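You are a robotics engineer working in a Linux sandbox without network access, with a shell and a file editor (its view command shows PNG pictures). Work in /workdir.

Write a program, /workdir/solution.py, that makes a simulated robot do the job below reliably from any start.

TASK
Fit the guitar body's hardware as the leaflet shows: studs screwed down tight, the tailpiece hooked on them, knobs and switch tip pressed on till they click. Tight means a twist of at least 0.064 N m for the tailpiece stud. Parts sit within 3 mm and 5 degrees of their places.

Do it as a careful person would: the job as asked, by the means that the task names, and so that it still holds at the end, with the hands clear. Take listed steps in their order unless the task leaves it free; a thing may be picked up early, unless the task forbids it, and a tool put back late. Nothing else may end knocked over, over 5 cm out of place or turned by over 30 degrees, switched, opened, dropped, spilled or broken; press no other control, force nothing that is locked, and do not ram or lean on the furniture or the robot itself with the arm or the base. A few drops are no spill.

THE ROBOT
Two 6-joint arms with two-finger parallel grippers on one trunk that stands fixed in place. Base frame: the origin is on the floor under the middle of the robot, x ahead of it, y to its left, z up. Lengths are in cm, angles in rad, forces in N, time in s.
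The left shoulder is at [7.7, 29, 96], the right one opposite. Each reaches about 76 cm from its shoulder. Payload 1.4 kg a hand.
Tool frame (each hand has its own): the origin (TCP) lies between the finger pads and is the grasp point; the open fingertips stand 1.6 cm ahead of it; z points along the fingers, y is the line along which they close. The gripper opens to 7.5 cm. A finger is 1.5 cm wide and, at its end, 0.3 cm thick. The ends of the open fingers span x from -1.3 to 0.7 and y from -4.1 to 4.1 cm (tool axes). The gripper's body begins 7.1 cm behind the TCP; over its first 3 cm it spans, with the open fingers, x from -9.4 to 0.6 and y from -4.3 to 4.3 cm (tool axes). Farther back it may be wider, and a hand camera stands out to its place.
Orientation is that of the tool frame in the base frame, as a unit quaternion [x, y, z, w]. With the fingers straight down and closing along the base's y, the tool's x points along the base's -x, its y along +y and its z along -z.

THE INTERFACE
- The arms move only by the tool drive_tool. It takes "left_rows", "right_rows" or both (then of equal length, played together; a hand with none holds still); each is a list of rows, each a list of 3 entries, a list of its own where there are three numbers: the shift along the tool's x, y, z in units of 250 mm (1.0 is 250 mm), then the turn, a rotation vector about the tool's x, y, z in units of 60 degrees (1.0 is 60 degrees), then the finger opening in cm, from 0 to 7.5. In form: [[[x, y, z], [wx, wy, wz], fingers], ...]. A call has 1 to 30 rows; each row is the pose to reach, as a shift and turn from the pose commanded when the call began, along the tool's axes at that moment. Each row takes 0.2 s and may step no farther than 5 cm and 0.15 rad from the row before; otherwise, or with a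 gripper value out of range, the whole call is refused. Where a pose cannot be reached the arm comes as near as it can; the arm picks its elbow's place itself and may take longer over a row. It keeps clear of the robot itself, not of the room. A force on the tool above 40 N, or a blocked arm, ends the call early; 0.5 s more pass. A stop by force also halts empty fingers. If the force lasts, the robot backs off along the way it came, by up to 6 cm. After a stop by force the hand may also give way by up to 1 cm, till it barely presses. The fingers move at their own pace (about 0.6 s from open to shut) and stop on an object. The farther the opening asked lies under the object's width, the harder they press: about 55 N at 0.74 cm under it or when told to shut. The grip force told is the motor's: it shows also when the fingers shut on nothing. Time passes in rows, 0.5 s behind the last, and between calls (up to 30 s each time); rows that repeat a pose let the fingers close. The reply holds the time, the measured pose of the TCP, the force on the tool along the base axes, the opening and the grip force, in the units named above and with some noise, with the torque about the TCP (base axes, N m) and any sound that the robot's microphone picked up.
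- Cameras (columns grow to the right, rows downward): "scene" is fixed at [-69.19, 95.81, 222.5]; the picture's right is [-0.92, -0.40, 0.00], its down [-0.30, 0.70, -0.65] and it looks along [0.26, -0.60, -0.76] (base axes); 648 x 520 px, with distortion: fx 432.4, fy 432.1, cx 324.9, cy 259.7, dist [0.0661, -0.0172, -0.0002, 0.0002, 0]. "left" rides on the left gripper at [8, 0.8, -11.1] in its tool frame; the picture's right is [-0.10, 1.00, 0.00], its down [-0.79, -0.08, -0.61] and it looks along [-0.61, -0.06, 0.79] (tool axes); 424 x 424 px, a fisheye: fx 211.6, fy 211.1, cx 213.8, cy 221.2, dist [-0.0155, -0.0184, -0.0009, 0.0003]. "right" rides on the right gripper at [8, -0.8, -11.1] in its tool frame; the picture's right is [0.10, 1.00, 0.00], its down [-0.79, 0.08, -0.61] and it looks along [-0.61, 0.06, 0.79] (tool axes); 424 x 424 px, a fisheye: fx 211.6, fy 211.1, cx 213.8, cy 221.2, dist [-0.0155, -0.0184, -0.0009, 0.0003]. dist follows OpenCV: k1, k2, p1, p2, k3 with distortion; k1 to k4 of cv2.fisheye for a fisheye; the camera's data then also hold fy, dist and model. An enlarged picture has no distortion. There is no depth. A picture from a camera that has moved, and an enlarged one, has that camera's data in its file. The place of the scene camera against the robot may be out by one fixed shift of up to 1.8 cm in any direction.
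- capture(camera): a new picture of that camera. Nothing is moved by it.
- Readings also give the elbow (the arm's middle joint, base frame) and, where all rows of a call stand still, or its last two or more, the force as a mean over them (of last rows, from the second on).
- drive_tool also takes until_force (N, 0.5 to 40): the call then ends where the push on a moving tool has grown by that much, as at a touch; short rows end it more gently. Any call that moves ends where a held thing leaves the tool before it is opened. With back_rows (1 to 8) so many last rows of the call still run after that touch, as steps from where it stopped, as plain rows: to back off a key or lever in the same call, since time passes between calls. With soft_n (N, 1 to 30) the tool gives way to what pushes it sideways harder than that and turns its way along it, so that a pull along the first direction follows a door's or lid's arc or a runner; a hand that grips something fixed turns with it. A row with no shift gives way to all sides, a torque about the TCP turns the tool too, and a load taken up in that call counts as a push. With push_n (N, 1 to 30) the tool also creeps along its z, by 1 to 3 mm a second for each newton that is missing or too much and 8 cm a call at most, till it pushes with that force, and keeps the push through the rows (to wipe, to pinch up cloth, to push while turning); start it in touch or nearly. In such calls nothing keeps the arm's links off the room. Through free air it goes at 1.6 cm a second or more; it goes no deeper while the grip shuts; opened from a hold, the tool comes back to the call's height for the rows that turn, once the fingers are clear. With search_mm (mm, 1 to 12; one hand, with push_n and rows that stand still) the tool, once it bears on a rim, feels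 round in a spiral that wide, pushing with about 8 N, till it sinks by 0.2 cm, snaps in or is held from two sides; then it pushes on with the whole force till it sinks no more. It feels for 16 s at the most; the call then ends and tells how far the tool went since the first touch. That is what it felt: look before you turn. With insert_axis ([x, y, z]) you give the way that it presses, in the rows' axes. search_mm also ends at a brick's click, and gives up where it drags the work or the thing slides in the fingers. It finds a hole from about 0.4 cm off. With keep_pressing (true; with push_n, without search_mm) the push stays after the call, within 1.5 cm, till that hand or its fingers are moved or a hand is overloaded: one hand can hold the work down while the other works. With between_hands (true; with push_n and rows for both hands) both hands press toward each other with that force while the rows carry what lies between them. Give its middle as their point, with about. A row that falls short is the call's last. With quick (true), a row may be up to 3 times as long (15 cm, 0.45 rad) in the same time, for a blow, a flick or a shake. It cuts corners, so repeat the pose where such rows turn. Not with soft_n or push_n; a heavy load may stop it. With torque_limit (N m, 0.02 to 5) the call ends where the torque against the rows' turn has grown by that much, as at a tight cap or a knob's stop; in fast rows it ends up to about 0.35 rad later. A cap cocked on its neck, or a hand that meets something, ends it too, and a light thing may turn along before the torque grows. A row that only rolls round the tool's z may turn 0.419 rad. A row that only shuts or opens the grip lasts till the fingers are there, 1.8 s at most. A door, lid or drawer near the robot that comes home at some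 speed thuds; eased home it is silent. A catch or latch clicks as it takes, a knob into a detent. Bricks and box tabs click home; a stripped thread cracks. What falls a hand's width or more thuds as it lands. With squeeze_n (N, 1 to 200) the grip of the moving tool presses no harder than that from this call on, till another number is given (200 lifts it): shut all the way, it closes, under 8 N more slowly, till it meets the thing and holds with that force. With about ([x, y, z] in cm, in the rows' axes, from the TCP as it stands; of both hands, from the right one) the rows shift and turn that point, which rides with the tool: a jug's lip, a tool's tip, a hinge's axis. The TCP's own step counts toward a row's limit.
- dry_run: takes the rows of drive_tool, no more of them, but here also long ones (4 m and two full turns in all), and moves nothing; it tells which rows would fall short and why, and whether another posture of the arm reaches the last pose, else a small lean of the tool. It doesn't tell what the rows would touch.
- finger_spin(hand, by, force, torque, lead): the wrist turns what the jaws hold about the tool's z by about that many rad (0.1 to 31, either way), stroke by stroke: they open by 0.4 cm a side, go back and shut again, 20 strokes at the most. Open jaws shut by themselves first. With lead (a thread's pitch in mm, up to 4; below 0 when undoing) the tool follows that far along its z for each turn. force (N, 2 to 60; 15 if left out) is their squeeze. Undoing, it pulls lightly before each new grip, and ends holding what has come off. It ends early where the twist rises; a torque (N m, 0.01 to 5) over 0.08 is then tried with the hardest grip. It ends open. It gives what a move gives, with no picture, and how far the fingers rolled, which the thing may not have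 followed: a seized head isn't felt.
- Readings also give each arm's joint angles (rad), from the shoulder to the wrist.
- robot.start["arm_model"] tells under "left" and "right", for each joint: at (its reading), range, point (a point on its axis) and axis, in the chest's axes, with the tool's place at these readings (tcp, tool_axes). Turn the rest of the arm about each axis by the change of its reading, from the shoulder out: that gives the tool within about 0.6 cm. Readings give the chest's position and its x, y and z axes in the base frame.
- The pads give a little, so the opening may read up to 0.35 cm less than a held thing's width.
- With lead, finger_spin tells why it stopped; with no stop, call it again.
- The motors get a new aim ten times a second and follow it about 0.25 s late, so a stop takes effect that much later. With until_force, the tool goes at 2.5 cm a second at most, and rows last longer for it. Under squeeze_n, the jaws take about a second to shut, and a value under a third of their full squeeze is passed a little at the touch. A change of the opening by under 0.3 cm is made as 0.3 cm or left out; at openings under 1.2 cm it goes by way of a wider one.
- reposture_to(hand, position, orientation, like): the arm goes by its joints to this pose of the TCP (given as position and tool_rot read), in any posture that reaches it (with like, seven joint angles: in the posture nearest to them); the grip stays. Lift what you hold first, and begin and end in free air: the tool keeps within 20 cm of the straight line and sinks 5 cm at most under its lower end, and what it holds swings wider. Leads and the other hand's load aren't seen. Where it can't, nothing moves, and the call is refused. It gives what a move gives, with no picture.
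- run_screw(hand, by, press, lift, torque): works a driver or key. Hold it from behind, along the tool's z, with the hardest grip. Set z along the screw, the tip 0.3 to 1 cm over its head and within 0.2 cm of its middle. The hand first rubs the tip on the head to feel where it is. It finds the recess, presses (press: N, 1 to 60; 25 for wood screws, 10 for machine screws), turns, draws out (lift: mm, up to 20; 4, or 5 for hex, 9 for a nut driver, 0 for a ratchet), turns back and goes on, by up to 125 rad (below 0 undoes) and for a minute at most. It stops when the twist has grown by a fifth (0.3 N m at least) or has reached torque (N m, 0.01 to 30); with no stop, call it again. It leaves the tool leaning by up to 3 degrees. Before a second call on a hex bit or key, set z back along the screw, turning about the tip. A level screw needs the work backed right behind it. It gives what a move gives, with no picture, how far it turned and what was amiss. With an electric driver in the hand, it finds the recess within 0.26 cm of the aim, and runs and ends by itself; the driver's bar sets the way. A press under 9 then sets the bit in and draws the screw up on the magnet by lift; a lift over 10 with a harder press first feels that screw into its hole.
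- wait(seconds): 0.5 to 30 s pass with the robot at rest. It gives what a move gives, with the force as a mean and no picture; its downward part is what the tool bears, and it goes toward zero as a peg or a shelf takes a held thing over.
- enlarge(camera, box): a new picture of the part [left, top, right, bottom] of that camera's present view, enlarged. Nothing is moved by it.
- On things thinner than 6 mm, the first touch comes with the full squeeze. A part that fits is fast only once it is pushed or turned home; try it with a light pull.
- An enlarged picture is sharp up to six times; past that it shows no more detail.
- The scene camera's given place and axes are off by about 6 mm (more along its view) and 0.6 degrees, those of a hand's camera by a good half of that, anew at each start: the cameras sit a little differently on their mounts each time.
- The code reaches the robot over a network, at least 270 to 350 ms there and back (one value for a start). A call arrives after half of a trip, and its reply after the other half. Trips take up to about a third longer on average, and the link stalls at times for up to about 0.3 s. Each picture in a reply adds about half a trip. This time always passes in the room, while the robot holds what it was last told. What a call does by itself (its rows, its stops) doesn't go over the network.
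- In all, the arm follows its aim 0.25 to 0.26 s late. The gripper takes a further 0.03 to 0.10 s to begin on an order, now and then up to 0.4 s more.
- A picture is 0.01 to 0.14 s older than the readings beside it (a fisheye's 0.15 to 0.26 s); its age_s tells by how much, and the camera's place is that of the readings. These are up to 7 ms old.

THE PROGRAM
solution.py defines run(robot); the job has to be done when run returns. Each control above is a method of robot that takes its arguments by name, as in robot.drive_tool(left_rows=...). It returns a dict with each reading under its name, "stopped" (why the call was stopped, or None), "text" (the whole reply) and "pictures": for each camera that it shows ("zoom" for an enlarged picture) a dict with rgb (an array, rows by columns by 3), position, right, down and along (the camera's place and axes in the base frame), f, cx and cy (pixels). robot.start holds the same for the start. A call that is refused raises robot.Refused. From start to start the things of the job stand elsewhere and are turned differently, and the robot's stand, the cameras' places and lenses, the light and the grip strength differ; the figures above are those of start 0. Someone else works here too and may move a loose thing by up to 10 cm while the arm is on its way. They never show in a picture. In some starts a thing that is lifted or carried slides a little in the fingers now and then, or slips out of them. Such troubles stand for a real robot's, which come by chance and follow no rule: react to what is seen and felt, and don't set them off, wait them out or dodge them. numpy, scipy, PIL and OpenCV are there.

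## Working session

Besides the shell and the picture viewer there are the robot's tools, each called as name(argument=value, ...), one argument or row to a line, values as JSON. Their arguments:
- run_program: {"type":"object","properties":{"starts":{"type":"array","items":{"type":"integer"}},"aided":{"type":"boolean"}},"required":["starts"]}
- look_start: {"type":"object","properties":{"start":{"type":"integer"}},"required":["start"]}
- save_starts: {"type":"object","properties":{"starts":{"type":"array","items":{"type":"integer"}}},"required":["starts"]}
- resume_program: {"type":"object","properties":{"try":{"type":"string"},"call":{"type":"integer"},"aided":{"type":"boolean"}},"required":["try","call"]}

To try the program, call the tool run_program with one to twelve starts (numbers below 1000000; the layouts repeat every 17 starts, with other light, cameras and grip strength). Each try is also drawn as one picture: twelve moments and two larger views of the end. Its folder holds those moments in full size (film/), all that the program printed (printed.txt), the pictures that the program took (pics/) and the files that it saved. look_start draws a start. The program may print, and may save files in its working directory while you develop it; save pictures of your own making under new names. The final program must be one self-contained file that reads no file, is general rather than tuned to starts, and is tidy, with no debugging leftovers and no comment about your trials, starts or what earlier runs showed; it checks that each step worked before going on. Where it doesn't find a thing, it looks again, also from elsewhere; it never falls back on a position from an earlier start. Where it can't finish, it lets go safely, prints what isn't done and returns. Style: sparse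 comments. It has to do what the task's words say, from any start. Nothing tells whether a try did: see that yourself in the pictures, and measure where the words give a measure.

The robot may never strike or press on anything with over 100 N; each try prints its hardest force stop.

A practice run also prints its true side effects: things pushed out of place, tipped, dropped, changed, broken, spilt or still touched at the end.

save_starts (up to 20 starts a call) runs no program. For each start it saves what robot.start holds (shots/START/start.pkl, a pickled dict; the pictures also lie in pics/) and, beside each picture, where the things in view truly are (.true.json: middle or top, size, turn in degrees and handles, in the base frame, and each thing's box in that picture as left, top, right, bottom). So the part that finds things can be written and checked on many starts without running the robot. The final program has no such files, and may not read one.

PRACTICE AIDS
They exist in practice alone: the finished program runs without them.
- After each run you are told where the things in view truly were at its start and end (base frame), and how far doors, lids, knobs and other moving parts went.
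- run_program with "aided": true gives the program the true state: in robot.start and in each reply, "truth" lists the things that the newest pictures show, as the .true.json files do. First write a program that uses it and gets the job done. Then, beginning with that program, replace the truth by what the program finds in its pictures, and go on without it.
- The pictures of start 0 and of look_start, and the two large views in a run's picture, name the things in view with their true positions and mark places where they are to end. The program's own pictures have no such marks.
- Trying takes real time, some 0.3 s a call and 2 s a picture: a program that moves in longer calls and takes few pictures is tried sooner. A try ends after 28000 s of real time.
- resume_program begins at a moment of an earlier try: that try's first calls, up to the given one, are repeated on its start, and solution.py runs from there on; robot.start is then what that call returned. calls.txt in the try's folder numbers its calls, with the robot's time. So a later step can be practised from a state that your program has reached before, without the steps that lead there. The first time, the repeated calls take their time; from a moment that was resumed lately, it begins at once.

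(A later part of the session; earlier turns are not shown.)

```bash
cd /workdir; sed -n 1500,1830p solution.py
```

```text
        if near:
            self.things.remove(min(near, key=lambda t: t.score))

    def find(self, part, near):
        """A loose part of a kind; if none is known, it is sought all over the bench, first near a point."""
        self.prune()
        order = norm(SPOTS - near, axis=1)
        for _ in range(2 * len(SPOTS)):
            loose = [thing for thing in self.things if thing.part is part and not thing.fitted]
            if loose:
                return min(loose, key=lambda t: t.centre[0] + 60 * t.failures - 100 * min(t.score, 0.55)
                           - 100 * t.near(near, 1))
            spot = SPOTS[order.argmin()]
            order[order.argmin()] += 45
            with suppress(Trouble):
                self.scan(spot)
        raise Hopeless('no %s is to be seen' % part.name)

    def glance(self, thing):
        """The likeliest pose of a resting thing in a close view from a new side, with its score."""
        arm, part = self.nearer(thing.centre), thing.part
        self.use(arm)
        self.travel(arm, self.viewpoint(arm, thing.centre, 12 + part.shape.span * 0.6, 1, thing.eyes[-2:]))
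        whole, close = self.view(arm, (thing.centre, 3 + 1.1 * part.shape.span))
        for board in self.things:
            if board.part in BOARDS and board.near(thing.centre, 5):
                fit = self.refit(board.part, board.T, [whole], looseness(board.T, 0.3, 1), self.relief(board), 0.8)
                board.T = fit.T if fit.support > 0.55 else board.T
        fit = self.refit(part, thing.T, [close], spread(np.eye(4), [0.3, 0.3, 0.2, 6, 6, 8]), self.relief(thing), 0.6)
        discount = 0.08 + 0.12 * (part is TIP) + 0.25 * lacks_poles(part, fit.T, close)
        stayed = fit.all_round(close) / part.contrast - discount, fit.T
        score, T = max(self.matches(part, close, thing.centre, 1.8, 7, thing)[0], stayed, key=lambda m: m[0])
        return score, T

    def locate(self, thing):
        """Looks at a resting thing until its pose is plain, and forgets it if it is not there."""
        score, T = self.glance(thing)
        for least in (0, 0.3):
            if least <= score < 0.5:
                thing.eyes.append(self.busy.camera[:3, 3])
                score, T = max((score, T), self.glance(thing), key=lambda m: m[0])
        if score < 0.36:
            self.forget(thing)
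        thing.T, thing.score = thing.part.nearest(T, thing.T), max(score, thing.score)

    def forget(self, thing):
        self.lost, self.duds = 8, []
        self.things.remove(thing)
        raise Trouble('the %s is gone' % thing.part.name)
# ---------------------------------------------------------------- choosing holds

CLICKS = {KNOB: 31, TIP: 25}    # the hardest push (N) to snap a part on


def hand(point, R, depth):
    """Tool poses that have the pads on a point and the fingertips depth cm under it."""
    up = R[..., 2, 0]
    offset = R[..., 0] * np.interp(up, [-0.42, 0.42], [0.65, -0.75])[..., None] + 1.7 * R[..., 2]
    offset[..., 2] = 1.7 * R[..., 2, 2] + np.minimum(0.65 * up, -0.75 * up) + depth
    return pose(point - offset, R)


def holds(part, T, skews=range(0, 360, 15), rolls=(-20, -10, 0, 10, 20), spares=(1.8, 0.7), shifts=(0,), steepest=-51):
    """Ways to take a resting part: the tool's poses in the part's frame, the openings, the risks,
    and which holds are sound enough to fit the part with."""
    lying = part.round and abs(T[2, 2]) < 0.97
    skew, tilt, roll, spare, shift = combinations(skews, range(steepest, 46, 3), rolls, spares, shifts)
    off = abs((skew + 90) % 180 - 90) * (lying or not part.round)
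    ends = lying & (off > 50)
    point = np.where(ends[:, None], part.centre(T), apply(T, part.waist * Z))
    yaw, depth = heading(T[:3, 2 if lying else 0]) + skew, np.minimum(0.55, point[:, 2] - part.floor(T) - 0.12)
    point = point + shift[:, None] * level(yaw)
    K = inv(T) @ hand(point, facing(yaw, tilt, roll), np.where(shift, 0.3, depth))
    P = placed(inv(K), part.shape.all_edges(50 * Z)[::2, 0])
    opening = 2 * np.where(abs(P[..., 0]) < 1.7, abs(P[..., 1]), 0).max(1) + spare
    risk = np.where(ends, 1.5 + (90 - off) / 10, off / 10) + (roll / 11) ** 2 + 0.7 * (spare < 1)
    risk += ((tilt + 10) / 55) ** 2
    keep = (opening < 7.5) & (lying | (off < 35)) & ~(ends & (abs(shift) > 0.4))
    keep &= (shift == 0) | part.shape.inside(apply(inv(T), point + 0.1 * np.sign(shift)[:, None] * level(yaw)))
    return K[keep], opening[keep], (risk + 3 * abs(shift))[keep], ((off == 0) & (roll == 0) & (shift == 0))[keep]


def shunning(H, failed):
    """A cost for tool poses that are like some that have failed."""
    return sum(3 * pinch(np.hypot(angle(H[:, :3, 0], U[:3, 0]), 10 * norm(H[:, :3, 3] - U[:3, 3], axis=1)), 0, 45)
               for U in failed)


class Plan:
    """The easiest way to bring a thing to its goal, with rests on the body's top where one hold won't do."""

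    def __init__(self, bench, thing, goal):
        self.bench, self.thing, self.part, self.relief = bench, thing, thing.part, bench.relief(thing)
        self.goals = goal @ (np.eye(4)[None] if self.part is BRIDGE else self.part.spins)
        self.rests = None

    def level(self, K):
        """Spins holds about a round part's axis, so that they come from above when it lies."""
        down = np.cross(K[:, :3, 1], Z)
        down *= np.sign((down * K[:, :3, 2]).sum(1))[:, None]
        down = np.where(norm(down, axis=1)[:, None] > 0.2, down, K[:, :3, 2])
        return pose(R=turn(Z, -heading(down.T))) @ K if self.part.round else K

    def finish(self, arm, K):
        """The cost of each hold at each pose of the goal. The tip's lean shows only if it is held from above."""
        H = self.goals @ K[:, None]
        slant = 1 + H[..., 2, 2]
        cost = self.bench.strain(arm, H, self.part.size[1] + 0.9, self.relief, CLICKS.get(self.part, 0))
        cost += (7 if self.part is KNOB else 4) * slant
        return np.where((self.part is TIP) & (slant > 0.03), np.inf, cost)

    def set_down(self, arm, K):
        """The cost of each hold at each rest, with what follows from there."""
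        if self.rests is None:
            self.weigh_rests()
        H = self.rests @ self.level(K)[:, None]
        drop = np.maximum(0.08 - (H[..., 2, :3] @ Fingers(2).points().T).min(-1) - H[..., 2, 3], 0)
        cost = self.bench.strain(arm, raised(H, drop), self.part.size[1] + 1.8, self.relief)
        return cost + self.later[arm] + 3 * drop

    def weigh_rests(self):
        part, bench = self.part, self.bench
        spots = grid([-14, -14], [15, 20], 3.5, 0).reshape(-1, 3)
        spots = spots[(bench.body.flat(spots) > 2.6) & (self.relief.at(spots, 2.4) < 0.05)]
        R = turn(Z, np.arange(0, 360, 20)) @ turn(Y, np.array(part.lays))[:, None, None]
        rests = part.resting(R, spots[:, None])
        P = placed(rests, part.shape.points)
        room = np.where((bench.body.flat(P) > 0.6).all(-1) & (self.relief.at(P, 0.7) < 0.05).all(-1), 0, np.inf)
        room += pinch(bench.body.flat(spots), 2, 4.5)[:, None]
        found = [holds(part, T, (0,) if part.round and abs(T[2, 2]) > 0.97 else (0, 180), (0,), (1.8,))
                 for T in rests[:, 0, 0]]
        K = self.level(np.concatenate([f[0] for f in found]))
        risk = np.concatenate([np.where(np.arange(len(found)) == k, f[2][:, None], np.inf)
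                               for k, f in enumerate(found)])
        there = [bench.strain(arm, rests @ K[:, None, None, None], part.size[1] + 1.8, self.relief)
                 for arm in bench.arms]
        direct = [self.finish(arm, K).min(1) for arm in bench.arms]
        later = np.full((2,) + room.shape, np.inf)
        for _ in range(3):
            onward = np.minimum(direct, (there + later[:, None]).min((2, 3, 4)))
            value = (there + (onward[..., None] + risk)[..., None, None]).min(1)
            if part.round:
                value = np.where(abs(rests[..., 2, 2]) > 0.97, value.min(-1, keepdims=True), value)
            later = 2.5 + room + np.minimum(value, value[::-1] + 1)
        rank = later.min(0).argsort(1).argsort(1)
        best = np.argsort(later.min(0) + 0.4 * rank, axis=None)[:450]
        self.rests, self.later = rests.reshape(-1, 4, 4)[best], dict(zip(bench.arms, later.reshape(2, -1)[:, best]))

    def options(self, arm, **kinds):
        K, opening, risk, sound = holds(self.part, self.thing.T, **kinds)
        H, relief = self.thing.T @ K, self.bench.relief(self.thing).cluttered(self.thing.centre)
        cost = risk + self.bench.strain(arm, H, opening, relief) + 0.5 * (arm is not self.bench.busy)
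        cost += shunning(H, self.thing.shunned)
        order = np.argsort(cost)[:(cost < np.inf).sum()]
        onward, i = np.full(len(K), np.inf), order[sound[order]]
        onward[i] = self.finish(arm, K[i]).min(1)
        if len(order) and (cost + onward).min() > cost.min() + 3.5:
            i = np.r_[order[:30], i[:400:5]]
            onward[i] = np.minimum(onward[i], self.set_down(arm, K[i]).min(1))
        return [(cost[i] + onward[i], arm, K[i], opening[i], sound[i]) for i in order if onward[i] < np.inf]

    def pick(self):
        """The least cost, with its arm, hold and opening, and whether that hold is sound."""
        options = [o for arm in self.bench.arms for o in self.options(arm)]
        if all(o[0] > 9 for o in options):
            shifts = np.array([-3.5, -2.7, -1.8, -1, 0, 1, 1.8, 2.7]) * (0.3 if self.part.round else 0.6)
            options += [o for arm in self.bench.arms
                        for o in self.options(arm, rolls=(-8, 0, 8), shifts=shifts, steepest=-54)]
        return min(options, key=lambda o: o[0], default=(np.inf,) * 5)

    def place(self):
        """Where to put the held thing next, and whether that is its goal."""
        thing, K = self.thing, inv(self.thing.G)[None]
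        direct = self.finish(thing.arm, K)[0] + (0 if thing.sound else np.inf)
        if direct.min() > 3.5:
            cost = self.set_down(thing.arm, K)[0]
            if cost.min() < direct.min():
                return self.rests[cost.argmin()] @ self.level(K)[0] @ thing.G, False
        if direct.min() == np.inf:
            thing.shunned.append(thing.taken)
            return thing.taken @ thing.G, False
        return self.goals[direct.argmin()], True
# ---------------------------------------------------------------- handling

TIPS = np.array([0, 0, 1.5])
# The height at which a part meets its fitting, how far it must sink to be in, and how far it sinks freely.
FEEDS = {PICKUP: (0, 0.5, 1.05), STUD: (0.12, 0.15, 0.3), TAILPIECE: (0.14, 0, 0), BRIDGE: (1.64, 0.5, 0.9),
         KNOB: (1.43, 0.35, 0.8), TIP: (1.91, 0.35, 0.56)}


def height_on(part, T, goal):
    """How far above its goal a part sits on its fitting; None if it isn't on it."""
    error = gap(goal, part.nearest(T, goal))
    askew = np.degrees(norm(error[3:5 if part.round else 6]))
    lean, height = (9, 1.05) if part.round else (4, 0.27)
    return error[2] if norm(error[:2]) < 0.25 and askew < lean and -0.4 < error[2] < height else None


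class Handler(Finder):
    def close_up(self, thing):
        return thing.centre, 1.2 + 1.2 * thing.part.shape.span

    def rake(self, thing):
        """Draws a far part nearer with the flat of the shut fingers, which reach farther that way than in a hold."""
        arm, relief = self.nearer(thing.centre), Relief(self.relief(thing).height, thing.centre)
        out, (side, lean) = (thing.centre - arm.cal.shoulder) * [1, 1, 0], combinations((-1, 1), range(41, 60, 3))
        R, back = facing(heading(out) + 90 * side, 0, -side * lean), pose(-3.5 * unit(out))
        end = np.r_[thing.centre[:2], thing.points[:, 2].max() - 0.4] + 1.1 * unit(out)
        H = pose(end - R @ (1.7 * Z), R)
        cost = self.strain(arm, H, 0, relief) + self.strain(arm, back @ H, 0, relief) + lean / 40
        blocked = relief.at(apply(back, thing.points), 0.5).max() > thing.part.floor(thing.T) + 0.3
        if norm(out) < 58 or blocked or cost.min() == np.inf:
            return False
        H = H[cost.argmin()]
        self.use(arm)
        arm.jaws(0, squeeze_n=20)
        self.travel(arm, raised(H, 2), 1)
        arm.line(raised(H, 0.4))
        arm.feel(H, [0.2, 0.2, 0.1, 3, 3, 5], TIPS)
        arm.line(back @ H, 1)
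        arm.line(raised(arm.tool, 3))
        thing.T, thing.shunned = pose(-1.3 * unit(out)) @ thing.T, []
        return True

    def grab(self, thing, plan):
        part, (cost, arm, K, opening, sound) = thing.part, plan.pick()
        if cost > 15 and self.rake(thing):
            return
        if cost == np.inf:
            self.doubt(thing)
            raise Trouble('no hold of the %s will do' % part.name)
        self.use(arm)
        thing.shunned.append(thing.T @ K)
        arm.jaws(opening)
        hover = 0.35 + thing.points[:, 2].max() - apply(thing.T @ K, Fingers(0).points())[:, 2].min()
        self.travel(arm, raised(thing.T @ K, hover), 1)
        close, relief = self.view(arm, self.close_up(thing))[1], self.relief(thing)
        fit = self.refit(part, thing.T, [close], looseness(thing.T, 0.25, 3, 0.15), relief, 0.7)
        shown = (close.shows(thing.points) & ~relief.hides(thing.points + 0.15 * Z, close.eye)).mean()
        if fit.all_round(close) > (0.25 if shown > 0.9 else 0.35):
            thing.T = part.nearest(fit.T, thing.T)
        elif shown > 0.9:
            raise Trouble('the %s is not under the hand' % part.name)
        H = thing.T @ K
        arm.settle(raised(H, hover), [0.15, 0.15, 0.3, 1, 1, 2], TIPS, 3)
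        arm.line(raised(H, 0.2))
        arm.feel(H, [0.08, 0.08, 0.05, 0.7, 0.7, 1.5], TIPS, 4)
        arm.jaws(0, squeeze_n=part.squeeze)
        if arm.width < 0.6 * part.size.min():
            arm.jaws(opening)
            arm.line(raised(arm.tool, 2))
            raise Trouble('the fingers missed the %s' % part.name)
        T, arm.held, thing.arm, thing.width, thing.sound = thing.T, thing, arm, arm.width, sound
        thing.T = T
        arm.line(raised(arm.tool, 2))
        thing.G = self.squeezed(thing)
        thing.taken, thing.score = thing.shunned.pop(), 1.5
        self.regard(thing, arm.picture(*self.close_up(thing)), 0.15)

    def squeezed(self, thing):
        """The pose in the hand after the pads have centred the part and turned it flat to themselves."""
        G, part = thing.G, thing.part
        if part.round:
            wide = abs(thing.width - part.size[2]) < abs(thing.width - part.size[0])
            ends = abs(G[1, 2]) > (0.5 if wide else 0.85)
            R = swing(G[:3, 2], np.sign(G[1, 2]) * Y if ends else unit(G[:3, 2] * [1, 0, 1]))
        else:
            R = swing(G[:3, 1], np.sign(G[1, 1]) * Y)
        pivot = apply(G, part.waist * Z)
        G = pose(pivot, R) @ pose(-pivot) @ G
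        return pose(-part.centre(G)[1] * Y) @ G

    def regard(self, thing, shot, slack=0.05):
        """Finds the held part in the fingers, where it may have slid."""
        arm, part, T = thing.arm, thing.part, thing.T
        if arm.width < 0.6 * part.size.min():
            self.release(thing, 3)
            self.forget(thing)
        aslant = max(norm(np.cross(T[:3, 2], unit(thing.centre - shot.eye))), 0.15) if part.round else 1
        relief = self.relief()
        prior = spread(arm.tool, [slack, 0.05, slack, 1.5 * aslant, 25 * slack * aslant, 1.5 * aslant])
        fit = self.refit(part, T, [shot], prior, relief, 3 * slack + 0.1)
        score = fit.all_round(shot)
        if score < 0.4:
            prior, pivot = spread(arm.tool, [0.4, 0.1, 0.4, 5, 10, 5]), apply(arm.tool, 1.2 * Z)
            starts = [moved(T, np.r_[arm.tool[:3, :3] @ [x, 0, z], arm.tool[:3, 1] * a], pivot) for x, z, a in
                      zip(*combinations((-0.5, 0, 0.5), (-0.4, 0, 0.4), (-0.5, -0.25, 0, 0.25, 0.5)))]
            other = max((self.refit(part, U, [shot], prior, relief) for U in starts), key=lambda f: f.all_round(shot))
            if other.all_round(shot) > max(score + 0.1, 0.45):
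                fit, score = other, other.all_round(shot)
        if score > 0.32:
            thing.T = part.nearest(fit.T, T)
        thing.sound &= score > 0.32 and abs(thing.G[1, 2]) < 0.12 and (part.round or abs(thing.G[1, 0]) < 0.12)

    def watch(self, thing):
        self.regard(thing, self.view(thing.arm, self.close_up(thing))[1])

    def release(self, thing, rise=2.5):
        arm = thing.arm
        T, thing.arm, arm.held = thing.T, None, None
        thing.T = T
        arm.jaws(min(max(arm.width, thing.width) + 0.9, 7.5))
        arm.line(raised(arm.tool, rise))

    def carry(self, thing, T):
        G = thing.G
        self.travel(thing.arm, T @ inv(G), 1)
        self.watch(thing)
        if norm(gap(G, thing.G) * [1, 1, 1, 3, 3, 3]) > 0.5:
            raise Trouble('the %s slid in the fingers' % thing.part.name)

    def holding(self, thing, T):
        """The tool pose that has the held thing at T."""
        return thing.part.nearest(T, thing.T) @ inv(thing.G)

    def lay(self, thing, T):
        """Sets the held thing down on the body's top, to be taken anew."""
        arm = thing.arm
        self.carry(thing, raised(T, 1.2))
        H = self.holding(thing, T)
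        H = raised(H, max(0, 0.05 - self.relief().clearance(apply(H, Fingers(arm.width + 0.9).points()), 0).min()))
        arm.line(raised(H, 0.2))
        arm.feel(H, [0.3, 0.3, 0.05, 2, 2, 5], TIPS)
        if thing.part is TIP and T[2, 2] > 0.97:
            arm.push(arm.tool, -3 * Z, thing.G[:3, 3])
            arm.relax()
        self.release(thing)
        thing.eyes = []

    def touch(self, thing, H):
        """The height that the held thing seems to have when it is set down lightly from the tool pose H."""
```

```bash
cd /workdir; sed -n 1830,2146p solution.py
```

```text
        """The height that the held thing seems to have when it is set down lightly from the tool pose H."""
        arm, point = thing.arm, thing.G[:3, 3]
        arm.line(raised(H, 0.35))
        arm.settle(raised(H, 0.3), [0.1, 0.1, 0.15, 2, 2, 8], point, 4)
        arm.feel(H, [0.15, 0.15, 0.07, 2, 2, 8], point)
        arm.push(H, -3 * Z, point)
        arm.relax()
        height = thing.T[2, 3]
        arm.line(raised(arm.tool, 0.4))
        return height

    def feed(self, thing, goal):
        """Lowers the held part into or onto its fitting, as far as it goes under a light push."""
        arm, part = thing.arm, thing.part
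        mouth, enough, depth = FEEDS[part]
        fine = np.array([0.04, 0.04, 0.07, 0.8, 0.8, 4 if part.round else 0.3])

        def at(z, offset=0):
            return self.holding(thing, pose(offset + (z - goal[2, 3]) * Z) @ goal)

        self.carry(thing, raised(goal, mouth + 1 - goal[2, 3]))
        across = unit(arm.tool[:3, 1] * [1, 1, 0])
        if part is STUD:
            mouth = np.clip(self.touch(thing, at(mouth, 0.55 * across)), mouth - 0.4, mouth + 0.4)
        for a, b in ((0, 0), (1, 0), (-1, 0), (2, 0), (-2, 0), (0, 1), (0, -1))[:5 + 2 * (thing.failures > 0)]:
            offset = 0.11 * (a * np.cross(across, Z) + b * across)
            arm.line(at(mouth + 0.3, offset))
            arm.settle(at(mouth + 0.25, offset), 2 * fine, thing.G[:3, 3], 4)
            self.watch(thing)
            if not thing.sound:
                break
            arm.settle(at(mouth + 0.15, offset), fine, thing.G[:3, 3], 8)
            for z in np.linspace(mouth - 0.1, mouth - depth, 2 + int(depth / 0.3)):
                arm.feel(at(z, offset * (z > mouth - enough)), fine * (1 if z > mouth - enough else 2), thing.G[:3, 3])
                if thing.T[2, 3] > z + 0.2:
                    break
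            for force in (3, 6):
                if force == 3 or thing.T[2, 3] > mouth - max(enough, depth - 0.4):
                    arm.push(at(thing.T[2, 3], offset), -force * Z, thing.G[:3, 3])
                    arm.relax()
            self.watch(thing)
            if thing.T[2, 3] < mouth - enough and norm((thing.T - goal)[:2, 3]) < 0.45:
                if part in CLICKS:
                    self.click(arm, thing, at(thing.T[2, 3]), thing.G[:3, 3], CLICKS[part])
                return self.release(thing)
            arm.line(raised(arm.tool, max(0.1, mouth + 0.3 - thing.T[2, 3])))
        thing.sound = False
        raise Trouble('the %s did not go in' % part.name)

    def click(self, arm, thing, H, point, most):
        """Bears down harder and harder from the pose H, until the thing is heard to snap on.

        A push that is cut short as blocked falls short of its force, so one more may follow.
        """
        arm.heard = ''
        with suppress(Trouble):
            for force in range(7, 38, 6):
                reply = arm.push(raised(H, np.clip(gap(H, arm.tool)[2], -0.6, 0)), -force * Z, point)
                if 'snap' in arm.heard or force >= most + 6 * bool(reply['stopped']):
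                    break
        arm.relax()
        thing.clicked |= 'snap' in arm.heard

    def hook(self, thing, goal):
        """Slides the tailpiece's slots onto the necks of the studs, gently enough not to shift the body."""
        arm, fine = thing.arm, np.array([0.04, 0.1, 0.03, 0.7, 0.4, 0.5])

        def at(y, z):
            return self.holding(thing, pose([0, y, z]) @ goal)

        self.carry(thing, pose([0, 1.7, 1.8]) @ goal)
        for z in (0, 0.07, -0.06, 0.13):
            arm.line(at(1.7, 0.3))
            arm.feel(at(1.6, z + 0.05), 2 * fine, thing.G[:3, 3], 4)
            self.watch(thing)
            arm.feel(at(1.5, z), fine, thing.G[:3, 3], 6)
            with suppress(Trouble):
                for y in (1.15, 0.8, 0.45, 0.1):
                    arm.feel(at(y, z), fine, thing.G[:3, 3])
                    if thing.T[1, 3] > goal[1, 3] + y + 0.3:
                        break
            for force in (2, 4):
                arm.push(at(thing.T[1, 3] - goal[1, 3], z), -force * Y, thing.G[:3, 3])
            arm.relax()
            self.watch(thing)
            if thing.T[1, 3] < goal[1, 3] + 0.15:
                return self.release(thing)
            arm.line(at(1.7, z), 0.6)
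        thing.sound = False
        raise Trouble('the tailpiece did not go on')

    def inspect(self, arm, thing, goal, close=None):
        """How far above its goal a part sits on its fitting."""
        part, relief = thing.part, self.relief(thing)
        close = close or self.view(arm, self.close_up(thing))[1]
        fits = [self.refit(part, raised(goal, height), [close], spread(goal, [0.06, 0.06, 0.3, 2, 2, 1.5]), relief)
                for height in (0, 0.35, 0.7, 1.05)]
        fit = max(fits, key=lambda f: f.all_round(close))
        height = height_on(part, fit.T, goal)
        thing.fitted = height is not None and fit.all_round(close) > (0.5 if part is TIP else 0.33)
        if not thing.fitted:
            raise Trouble('the %s is not seen in its place' % part.name)
        thing.T = fit.T
        return height

    def screw(self, thing, goal):
        """Turns a stud down, stroke by stroke, until the wrist's lag and torque show twice that the fingers slip."""
        options, relief = [], self.relief(thing)
        for arm in self.arms:
            out = heading(goal[:3, 3] - arm.cal.shoulder)
            for lean in (0, 3, 6, 9, 12):
                R = turn(level(out - 90), lean) @ facing(out + np.linspace(97, -97, 10), 0)
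                H = pose(goal[:3, 3] + 1.47 * Z - R @ [-0.05, 0, 1.7], R)
                options.append((np.minimum(self.strain(arm, H, 2.6, relief), 50).mean() + lean / 8, arm, H))
        _, arm, H = min(options, key=lambda o: o[0])
        self.use(arm)
        arm.jaws(2.6)
        self.travel(arm, raised(H[0], 2.2), 1)
        height, twists, tight = max(self.inspect(arm, thing, goal), 0), thing.twists, False
        arm.line(raised(H[0], height))
        arm.settle(raised(H[0], height), [0.12, 0.12, 0.1, 2, 2, 5], TIPS, 3)

        def stroke(poses, **options):
            path = [arm.q]
            for T in poses:
                path.append(arm.reach(T, path[-1], arm.way))
            reply = arm.follow(path[2:], quick=True, **options)
            return np.inf if reply['stopped'] else 10 * (arm.q[5] - arm.aim[5]) + arm.twist

        for _ in range(18):
            arm.jaws(0, squeeze_n=30)
            if arm.width < 0.9:
                break
            lower = max(height - 0.068, 0)
            twists.append(stroke(raised(H, np.linspace(height, lower, len(H)) - 0.08), free=False))
            height, tight = lower, len(twists) > 1 and min(twists[-2:]) > np.clip(min(twists) + 0.26, 0.42, 0.57)
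            if tight:
                break
            arm.jaws(2.6)
            stroke(raised(H[::-1], height))
        arm.jaws(2.6)
        arm.line(raised(arm.tool, 2.5))
        return self.inspect(arm, thing, goal) < 0.22 and tight

    def press(self, thing, goal):
        """Presses on a part with shut fingers until it clicks."""
        R = facing(*combinations(range(-180, 180, 15), (-12, -6, 0)))
        H, relief, options = hand(apply(goal, thing.part.size * Z), R, 0), self.relief(thing), []
        for arm in self.arms:
            cost = self.strain(arm, H, 0, relief, 37) + 5 * abs(R[:, 2, 0]) + shunning(H, thing.shunned)
            cost += (arm is not self.busy) + max(norm(goal[:3, 3] - arm.cal.shoulder) - 45, 0) / 4
            options.append((cost.min(), arm, H[cost.argmin()]))
        _, arm, H = min(options, key=lambda o: o[0])
        self.use(arm)
        thing.shunned.append(H)
        arm.jaws(0, squeeze_n=20)
        self.travel(arm, raised(H, 3), 1)
        height = max(self.inspect(arm, thing, goal), 0.1)
        if thing.clicked and height < 0.3:
            return True
        arm.line(raised(H, height + 0.3))
        arm.settle(raised(H, height + 0.15), [0.06, 0.06, 0.1, 2, 2, 5], TIPS, 5)
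        arm.feel(raised(H, height - 0.1), [0.06, 0.06, 0.1, 2, 2, 5], TIPS, 2)
        self.click(arm, thing, raised(H, height), TIPS, 37)
        arm.line(raised(H, 3))
        return self.inspect(arm, thing, goal) < (0.3 if thing.clicked else 0.05)


# ---------------------------------------------------------------- the job

class Seat:
    """A place on the body, the thing meant for it, and whether that has been made fast there."""

    def __init__(self, part, at, z):
        self.part, self.goal, self.thing, self.plan, self.fast = part, pose(np.r_[at, z]), None, None, False

    @property
    def done(self):
        return self.fast and self.thing.fitted


class Fitter(Handler):
    def __init__(self, robot):
        super().__init__(robot)
        self.seats = [Seat(part, at, z) for part, places, z in (
            (PICKUP, CAVITIES, -1.2), (STUD, BUSHINGS, -0.92), (TAILPIECE, [(0, 8.92)], 0.14),
            (BRIDGE, [POSTS.mean(0)], 0.7), (KNOB, POTS, 0.31), (TIP, [SWITCH], 0.76)) for at in places]
        self.shaken = False

    def sits(self, thing, goal):
        """Whether a thing is on its fitting, by a look from one side or another."""
        for _ in range(2):
            arm, distance = self.nearer(goal[:3, 3]), 13 + 0.6 * thing.part.shape.span
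            self.use(arm)
            self.travel(arm, self.viewpoint(arm, thing.part.centre(goal), distance, 1, thing.eyes[-2:]))
            thing.eyes.append(arm.camera[:3, 3])
            with suppress(Trouble):
                self.inspect(arm, thing, goal)
                return True
        return False

    def fetch(self, seat):
        """Takes up a thing for a seat, unless the last one turns out to sit there."""
        last = thing = seat.thing
        if not (last in self.things and last.near(seat.goal[:3, 3], 2)):
            thing = seat.thing = self.find(seat.part, last.centre if last else self.busy.tool[:3, 3])
        if thing.near(seat.goal[:3, 3], 1) and self.sits(thing, seat.goal):
            return
        self.locate(thing)
        thing.fitted = height_on(seat.part, thing.T, seat.goal) is not None
        if not thing.fitted:
            if thing is not last or not seat.plan:
                mouth, _, depth = FEEDS[seat.part]
                seat.plan = Plan(self, thing, pose(np.r_[seat.goal[:2, 3], mouth - depth]))
            seat.fast, thing.clicked, thing.home = False, False, None
            self.grab(thing, seat.plan)

    def advance(self, seat):
        """Takes the next step toward filling a seat."""
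        thing, part = seat.thing, seat.part
        if thing and thing.arm:
            arm, (T, final) = thing.arm, seat.plan.place()
            if not final:
                return self.lay(thing, T)
            self.shaken = True
            (self.hook if part is TAILPIECE else self.feed)(thing, T)
            thing.fitted = True
            if thing.clicked or not part.round:
                seat.fast = self.inspect(arm, thing, seat.goal) < 0.3
        elif thing and thing.fitted:
            self.shaken |= part.round
            seat.fast = not part.round or (self.screw if part is STUD else self.press)(thing, seat.goal)
        else:
            self.fetch(seat)

    def fill(self, seat):
        patience = 45
        while not seat.done:
            patience -= 1
            if patience < 0 and seat.thing and seat.thing.clicked:
                return
            if patience < 0:
                raise Hopeless('the %s would not go into its place' % seat.part.name)
            try:
                if self.shaken and not self.busy.held:
                    self.shaken = False
                    with suppress(Trouble):
                        self.trace(self.busy)
                if self.blind > 1:
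                    self.reorient(self.busy)
                self.advance(seat)
            except (Trouble, ValueError, cv2.error) as trouble:
                print('Trying again:', trouble)
                patience -= 2
                self.recover(seat.thing)
        seat.thing.home = seat.goal

    def recover(self, thing):
        if thing:
            thing.failures += 1
            thing.eyes.append(self.busy.camera[:3, 3])
        if thing in self.things and thing.failures > 1 and thing.score < 0.57 and not thing.fitted:
            self.things.remove(thing)
            self.duds += [thing.centre] * 2
        if thing and thing.arm:
            with suppress(Trouble):
                thing.arm.jaws(0)
                self.watch(thing)

    def review(self):
        """Looks whether everything is still in its place."""
        for side in (0, 1):
            seats = [seat for seat in self.seats if (seat.goal[1, 3] > 1) == side]
            arm, middle = self.busy, np.mean([seat.goal[:3, 3] for seat in seats], 0)
            with suppress(Trouble):
                self.travel(arm, self.viewpoint(arm, middle, 24, 8))
                self.view(arm)
            for seat in seats:
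                with suppress(Trouble):
                    self.inspect(arm, seat.thing, seat.goal, arm.picture(*self.close_up(seat.thing)))

    def work(self):
        self.survey()
        for seat in self.seats:
            self.fill(seat)
        self.review()
        for seat in self.seats:
            self.fill(seat)

    def leave(self):
        """Puts down whatever is still held and takes both hands away."""
        for seat in self.seats:
            thing = seat.thing
            if thing and thing.arm:
                thing.sound = False
                with suppress(Trouble):
                    self.lay(thing, seat.plan.place()[0])
            if thing and thing.arm:
                with suppress(Trouble):
                    drop = self.relief().clearance(thing.points, 0).min()
                    thing.arm.line(raised(thing.arm.tool, -max(drop - 0.2, 0)))
                    self.release(thing)
        for arm in self.arms:
            for _ in range(2):
                with suppress(Trouble):
                    self.park(arm)


def run(robot):
    fitter = Fitter(robot)
    try:
        fitter.work()
    except Exception as reason:
        print('Giving up:', reason)
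    fitter.leave()
    undone = [seat.part.name for seat in fitter.seats if not seat.done]
    print('Not fitted: ' + ', '.join(undone) if undone else 'All the hardware is fitted.')
```

```bash
cd /workdir; awk '{printf "%s:%s:%s ", $1,$2,substr($4,1,3)}' runs/076_start118/calls.txt | fold -w 200; echo; cat dev/zs.py; ls runs/076_start118/pics | grep png | tr '\n' ' ' | fold -w 200
```

```text
1:2.0:dri 2:3.5:dri 3:6.6:dri 4:7.0:cap 5:10.0:dri 6:10.3:cap 7:10.9:enl 8:11.4:enl 9:14.9:dri 10:15.2:cap 11:21.1:dri 12:21.4:cap 13:25.3:dri 14:25.7:cap 15:30.0:dri 16:30.4:cap 17:34.8:dri 18:35.1:c
ap 19:37.5:enl 20:38.8:enl 21:40.0:enl 22:41.2:enl 23:45.2:dri 24:45.5:cap 25:46.7:enl 26:49.4:enl 27:51.6:enl 28:52.4:enl 29:53.7:enl 30:55.0:enl 31:56.8:enl 32:58.1:enl 33:59.2:enl 34:62.9:dri 35:63
.2:cap 36:64.3:enl 37:65.0:enl 38:66.3:enl 39:67.7:enl 40:69.1:enl 41:70.3:enl 42:75.5:dri 43:77.0:dri 44:82.3:dri 45:82.6:cap 46:85.8:dri 47:86.1:cap 48:86.6:enl 49:87.2:enl 50:90.7:dri 51:91.0:cap 5
2:96.1:dri 53:96.5:cap 54:100.8:dri 55:101.1:cap 56:105.8:dri 57:106.1:cap 58:110.1:dri 59:110.5:cap 60:111.5:enl 61:112.1:enl 62:112.7:enl 63:113.3:enl 64:115.1:enl 65:116.4:enl 66:123.2:dri 67:123.6
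:cap 68:124.7:enl 69:125.3:enl 70:125.9:enl 71:126.6:enl 72:127.8:enl 73:128.9:enl 74:132.6:dri 75:132.9:cap 76:138.1:dri 77:141.7:dri 78:142.1:cap 79:142.9:enl 80:151.1:dri 81:151.4:cap 82:152.2:enl 
83:153.5:enl 84:154.9:enl 85:157.0:enl 86:166.1:dri 87:166.4:cap 88:167.2:enl 89:169.2:enl 90:174.8:dri 91:175.1:cap 92:176.0:enl 93:182.6:dri 94:185.9:dri 95:186.2:cap 96:187.0:enl 97:188.2:enl 98:19
6.0:dri 99:198.5:dri 100:198.9:cap 101:199.7:enl 102:201.1:enl 103:206.2:dri 104:206.5:cap 105:207.3:enl 106:213.1:dri 107:213.6:cap 108:214.4:enl 109:218.7:dri 110:219.0:cap 111:219.5:enl 112:221.7:d
ri 113:226.6:dri 114:226.9:cap 115:227.4:enl 116:229.3:dri 117:231.0:dri 118:232.7:dri 119:234.6:dri 120:236.2:dri 121:237.9:dri 122:239.6:dri 123:241.2:dri 124:243.7:dri 125:245.6:dri 126:246.0:enl 1
27:250.7:dri 128:251.0:cap 129:251.5:enl 130:253.7:dri 131:255.3:dri 132:255.7:cap 133:256.2:enl 134:258.1:dri 135:259.8:dri 136:261.4:dri 137:263.1:dri 138:264.7:dri 139:266.4:dri 140:268.0:dri 141:2
69.7:dri 142:271.4:dri 143:273.0:dri 144:274.7:dri 145:276.4:dri 146:278.1:dri 147:279.9:dri 148:281.6:dri 149:281.9:cap 150:282.4:enl 151:284.3:dri 152:286.4:dri 153:286.7:cap 154:287.2:enl 155:291.4
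:dri 156:291.7:cap 157:298.3:dri 158:298.6:cap 159:299.1:enl 160:301.8:dri 161:307.3:dri 162:307.7:cap 163:308.2:enl 164:310.1:dri 165:312.0:dri 166:313.7:dri 167:315.3:dri 168:317.0:dri 169:318.7:dri
 170:321.3:dri 171:323.1:dri 172:323.5:enl 173:328.6:dri 174:329.7:dri 175:331.2:dri 176:331.5:cap 177:332.0:enl 178:334.0:dri 179:336.2:dri 180:337.4:rep 181:343.1:dri 182:343.4:cap 183:346.2:dri 184
:346.6:cap 185:347.6:enl 186:348.9:enl 187:357.0:dri 188:363.9:dri 189:366.0:dri 190:366.3:cap 191:367.4:enl 192:368.8:enl 193:371.5:enl 194:374.0:enl 195:375.2:enl 196:384.4:dri 197:386.4:dri 198:392
.9:dri 199:393.3:cap 200:394.4:enl 201:402.4:dri 202:408.8:dri 203:409.1:cap 204:410.4:enl 205:418.9:dri 206:419.3:cap 207:420.4:enl 208:421.7:enl 209:423.4:enl 210:431.3:dri 211:432.7:dri 212:433.1:c
ap 213:434.3:enl 214:435.6:enl 215:436.9:enl 216:444.4:dri 217:449.9:dri 218:450.2:cap 219:451.4:enl 220:452.0:enl 221:458.8:dri 222:465.2:dri 223:465.5:cap 224:466.7:enl 225:467.9:enl 226:469.1:enl 2
27:470.0:enl 228:471.1:enl 229:477.9:dri 230:484.8:dri 231:486.5:dri 232:486.8:cap 233:488.0:enl 234:489.3:enl 235:491.2:enl 236:492.3:enl 237:500.7:dri 238:502.3:dri 239:508.7:dri 240:509.0:cap 241:5
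10.1:enl 242:516.6:dri 243:521.2:dri 244:521.5:cap 245:526.7:dri 246:531.5:dri 247:531.8:cap 248:537.3:dri 249:540.6:dri 250:541.0:cap 251:545.7:dri 252:546.0:cap 253:550.6:dri 254:553.8:dri 255:554.1
:cap 256:558.9:dri 257:559.2:cap 258:564.8:dri 259:565.1:cap 260:568.5:dri 261:568.9:cap 262:570.0:enl 263:570.6:enl 264:576.5:dri 265:576.8:cap 266:577.3:enl 267:580.8:dri 268:581.2:cap 269:581.7:enl
 270:586.9:dri 271:587.2:cap 272:587.8:enl 273:591.5:dri 274:595.8:dri 275:596.1:cap 276:596.7:enl 277:601.9:dri 278:602.2:cap 279:602.7:enl 280:605.9:dri 281:606.3:cap 282:606.8:enl 283:612.1:dri 284
:612.4:cap 285:613.4:enl 286:614.0:enl 287:617.8:dri 288:618.1:cap 289:619.1:enl 290:625.8:dri 291:626.1:cap 292:631.2:dri 293:636.0:dri 294:636.3:cap 295:641.9:dri 296:647.1:dri 297:647.4:cap 298:651
.4:dri 299:651.7:cap 300:652.8:enl 301:653.5:enl 302:657.6:dri 303:657.9:cap 304:658.4:enl 305:664.0:dri 306:664.3:cap 307:664.9:enl 308:670.4:dri 309:670.7:cap 310:674.2:dri 311:674.5:cap 312:675.8:e
nl 313:676.5:enl 314:684.1:dri 315:686.6:dri 316:686.9:cap 317:687.9:enl 318:688.5:enl 319:691.6:dri 320:691.9:cap 321:699.3:dri 322:703.8:dri 323:704.2:cap 324:707.5:dri 325:707.8:cap 326:712.5:dri 3
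27:719.1:dri 328:719.4:cap 329:726.7:dri 330:731.7:dri 331:732.0:cap 332:737.8:dri 333:742.3:dri 334:742.6:cap 335:743.8:enl 336:747.6:dri 337:748.0:cap 338:749.1:enl 339:754.7:dri 340:758.9:dri 341:7
59.2:cap 342:764.2:dri 343:764.6:cap 344:768.5:dri 345:772.3:dri 346:772.6:cap 347:773.9:enl 348:778.6:dri 349:778.9:cap 350:783.4:dri 351:787.0:dri 352:787.4:cap 353:791.4:dri 354:795.2:dri 355:795.5
:cap 356:801.8:dri 357:802.1:cap 358:810.1:dri 359:811.8:dri 360:812.1:cap 361:820.0:dri 362:823.7:dri 363:824.0:cap 364:827.5:dri 365:827.8:cap 366:829.0:enl 367:834.7:dri 368:835.1:cap 369:835.6:enl
 370:839.2:dri 371:839.6:cap 372:840.1:enl 373:846.9:dri 374:847.3:cap 375:852.1:dri 376:852.5:cap 377:853.6:enl 378:857.0:dri 379:857.4:cap 380:865.1:dri 381:870.7:dri 382:871.1:cap 383:877.4:dri 384
:882.6:dri 385:882.9:cap 386:887.1:dri 387:887.4:cap 388:888.6:enl 389:889.3:enl 390:893.4:dri 391:893.7:cap 392:894.2:enl 393:901.7:dri 394:904.1:dri 395:904.5:cap 396:908.0:dri 397:908.3:cap 398:909
.5:enl 399:910.3:enl 400:917.8:dri 401:920.2:dri 402:920.5:cap 403:921.6:enl 404:924.6:dri 405:925.0:cap 406:932.4:dri 407:937.3:dri 408:937.7:cap 409:941.9:dri 410:942.2:cap 411:949.1:dri 412:953.5:d
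ri 413:953.8:cap 414:955.1:enl 415:959.7:dri 416:964.7:dri 417:965.0:cap 418:970.9:dri 419:974.8:dri 420:975.1:cap 421:979.8:dri 422:980.1:cap 423:985.3:dri 424:990.3:dri 425:990.7:cap 426:995.3:dri 4
27:995.6:cap 428:1000.0:dri 429:1004.0:dri 430:1004.3:cap 431:1008.6:dri 432:1009.0:cap 433:1010.1:enl 434:1014.0:dri 435:1017.8:dri 436:1018.1:cap 437:1022.1:dri 438:1025.1:dri 439:1025.5:cap 440:103
1.2:dri 441:1031.6:cap 442:1039.3:dri 443:1041.0:dri 444:1041.3:cap 445:1049.4:dri 446:1053.0:dri 447:1053.3:cap 448:1056.8:dri 449:1057.2:cap 450:1058.4:enl 451:1064.2:dri 452:1064.6:cap 453:1065.1:e
nl 454:1068.9:dri 455:1069.3:cap 456:1069.8:enl 457:1076.6:dri 458:1077.0:cap 459:1081.7:dri 460:1082.0:cap 461:1083.1:enl 462:1087.3:dri 463:1087.7:cap 464:1088.9:enl 465:1089.5:enl 466:1094.3:dri 46
7:1101.3:dri 468:1104.1:dri 469:1104.5:cap 470:1112.4:dri 471:1115.2:dri 472:1120.4:dri 473:1120.7:cap 474:1125.0:dri 475:1125.3:cap 476:1126.5:enl 477:1131.6:dri 478:1131.9:cap 479:1133.2:enl 480:113
3.9:enl 481:1141.5:dri 482:1141.8:cap 483:1142.9:enl 484:1149.4:dri 485:1155.8:dri 486:1156.1:cap 487:1157.3:enl 488:1157.9:enl 489:1161.6:dri 490:1161.9:cap 491:1169.6:dri 492:1171.3:dri 493:1176.0:d
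ri 494:1176.3:cap 495:1177.6:enl 496:1182.5:dri 497:1187.1:dri 498:1187.4:cap 499:1192.5:dri 500:1195.8:dri 501:1196.2:cap 502:1201.1:dri 503:1201.5:cap 504:1202.7:enl 505:1206.9:dri 506:1209.9:dri 50
7:1210.2:cap 508:1214.1:dri 509:1214.4:cap 510:1219.1:dri 511:1226.0:dri 512:1227.7:dri 513:1228.0:cap 514:1235.8:dri 515:1238.5:dri 516:1238.8:cap 517:1239.8:enl 518:1243.8:dri 519:1244.2:cap 520:125
1.0:dri 521:1257.2:dri 522:1257.6:cap 523:1264.5:dri 524:1271.4:dri 525:1273.1:dri 526:1273.4:cap 527:1274.7:enl 528:1275.5:enl 529:1276.4:enl 530:1279.4:dri 531:1279.8:cap 532:1285.6:dri 533:1285.9:c
ap 534:1290.4:dri 535:1290.8:cap 536:1291.9:enl 537:1298.8:dri 538:1302.9:dri 539:1303.3:cap 540:1307.6:dri 541:1307.9:cap 542:1309.2:enl 543:1313.1:dri 544:1319.7:dri 545:1320.0:cap 546:1327.4:dri 54
7:1332.0:dri 548:1332.3:cap 549:1337.4:dri 550:1341.0:dri 551:1341.3:cap 552:1342.5:enl 553:1346.5:dri 554:1346.8:cap 555:1347.9:enl 556:1351.8:dri 557:1355.3:dri 558:1355.6:cap 559:1356.7:enl 560:136
0.4:dri 561:1360.7:cap 562:1365.0:dri 
import cv2, numpy as np, glob, sys, os
os.chdir('/workdir/runs/%s/pics'%sys.argv[1]); a,b=int(sys.argv[2]),int(sys.argv[3]); kind=sys.argv[4] if len(sys.argv)>4 else 'zoom'
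fs=sorted(glob.glob('*.png'), key=lambda f:int(f.split('_')[0]))
fs=[f for f in fs if a<=int(f.split('_')[0])<=b and (('zoom' in f)==(kind=='zoom'))]
print(len(fs)); ims=[]; n=8 if kind=='zoom' else 5; w=1536//n
for f in fs:
    im=cv2.resize(cv2.imread(f),(w,w),interpolation=cv2.INTER_AREA)
    cv2.putText(im,f.split('_')[0],(3,15),0,0.5,(0,255,255),1)
    ims.append(im)
while len(ims)%n: ims.append(ims[0]*0)
cv2.imwrite('/tmp/m.png',np.vstack([np.hstack(ims[i:i+n]) for i in range(0,len(ims),n)]))
000_left.png 000_right.png 000_scene.png 005_left.png 007_left.png 008_zoom.png 009_zoom.png 012_left.png 015_left.png 017_left.png 020_left.png 022_left.png 024_zoom.png 025_zoom.png 026_zoom.png 027
_zoom.png 030_left.png 031_zoom.png 033_zoom.png 034_zoom.png 035_zoom.png 037_zoom.png 038_zoom.png 039_zoom.png 040_zoom.png 042_zoom.png 044_left.png 046_zoom.png 047_zoom.png 048_zoom.png 049_zoom
.png 050_zoom.png 052_zoom.png 058_right.png 060_right.png 061_zoom.png 062_zoom.png 065_right.png 068_right.png 070_right.png 073_right.png 075_right.png 076_zoom.png 078_zoom.png 079_zoom.png 080_zo
om.png 081_zoom.png 082_zoom.png 085_right.png 086_zoom.png 087_zoom.png 088_zoom.png 089_zoom.png 090_zoom.png 091_zoom.png 094_right.png 098_left.png 099_zoom.png 102_left.png 103_zoom.png 104_zoom.
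png 105_zoom.png 106_zoom.png 109_left.png 110_zoom.png 111_zoom.png 113_left.png 115_zoom.png 119_right.png 120_zoom.png 121_zoom.png 125_right.png 126_zoom.png 127_zoom.png 129_right.png 131_zoom.pn
g 133_right.png 134_zoom.png 137_right.png 138_zoom.png 141_right.png 142_zoom.png 155_zoom.png 157_right.png 158_zoom.png 161_right.png 162_zoom.png 180_right.png 181_zoom.png 184_right.png 185_zoom.
png 188_right.png 190_right.png 191_zoom.png 195_right.png 196_zoom.png 205_zoom.png 210_right.png 211_zoom.png 217_right.png 219_right.png 220_zoom.png 221_zoom.png 226_left.png 227_zoom.png 228_zoom
.png 229_zoom.png 230_zoom.png 231_zoom.png 236_right.png 237_zoom.png 241_left.png 242_zoom.png 244_left.png 245_zoom.png 246_zoom.png 247_zoom.png 251_left.png 252_zoom.png 253_zoom.png 254_zoom.png
 257_right.png 258_zoom.png 259_zoom.png 263_left.png 264_zoom.png 265_zoom.png 266_zoom.png 267_zoom.png 268_zoom.png 273_right.png 274_zoom.png 275_zoom.png 276_zoom.png 277_zoom.png 281_left.png 28
2_zoom.png 286_right.png 289_left.png 292_right.png 295_right.png 298_left.png 300_left.png 302_left.png 304_left.png 305_zoom.png 306_zoom.png 309_left.png 310_zoom.png 312_left.png 313_zoom.png 315_
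left.png 316_zoom.png 319_left.png 320_zoom.png 322_left.png 323_zoom.png 325_left.png 326_zoom.png 329_left.png 330_zoom.png 331_zoom.png 333_left.png 334_zoom.png 336_left.png 339_right.png 343_left
.png 345_left.png 346_zoom.png 347_zoom.png 349_left.png 350_zoom.png 352_left.png 353_zoom.png 355_left.png 357_left.png 358_zoom.png 360_zoom.png 363_left.png 364_zoom.png 365_zoom.png 367_left.png 
370_right.png 372_right.png 376_left.png 379_right.png 382_left.png 383_zoom.png 385_left.png 386_zoom.png 390_right.png 392_right.png 395_left.png 396_zoom.png 398_left.png 401_right.png 405_left.png
 407_left.png 410_left.png 413_left.png 415_left.png 416_zoom.png 418_left.png 419_zoom.png 422_left.png 423_zoom.png 425_left.png 427_left.png 428_zoom.png 430_left.png 433_right.png 436_left.png 439
_left.png 440_zoom.png 441_zoom.png 443_left.png 444_zoom.png 447_left.png 449_left.png 450_zoom.png 451_zoom.png 454_left.png 455_zoom.png 457_left.png 461_right.png 463_right.png 466_left.png 467_zo
om.png 470_right.png 473_left.png 475_left.png 479_right.png 481_right.png 484_left.png 486_left.png 487_zoom.png 490_right.png 493_left.png 495_left.png 498_left.png 502_left.png 504_left.png 505_zoo
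m.png 507_left.png 508_zoom.png 510_left.png 511_zoom.png 513_left.png 515_left.png 516_zoom.png 518_left.png 519_zoom.png 520_zoom.png 524_right.png 529_left.png 531_left.png 532_zoom.png 534_left.pn
g 535_zoom.png 536_zoom.png 538_left.png 539_zoom.png 542_right.png 543_zoom.png 544_zoom.png 546_right.png 551_left.png 552_zoom.png 555_right.png 558_left.png 560_left.png 561_zoom.png 564_right.png
 566_right.png 570_left.png 574_left.png 575_zoom.png 577_left.png 580_right.png 584_left.png 585_zoom.png 586_zoom.png 587_zoom.png 589_left.png 591_left.png 593_left.png 594_zoom.png 598_right.png 6
00_right.png 601_zoom.png 604_left.png 607_right.png 610_left.png 611_zoom.png 613_left.png 614_zoom.png 617_right.png 618_zoom.png 620_right.png 
```

```bash
cd /workdir; python3 dev/zs.py 076_start118 180 300 whole; cp /tmp/m.png /tmp/m1.png; python3 dev/zs.py 076_start118 180 335; cp /tmp/m.png /tmp/m2.png
```

```text
23
44
```

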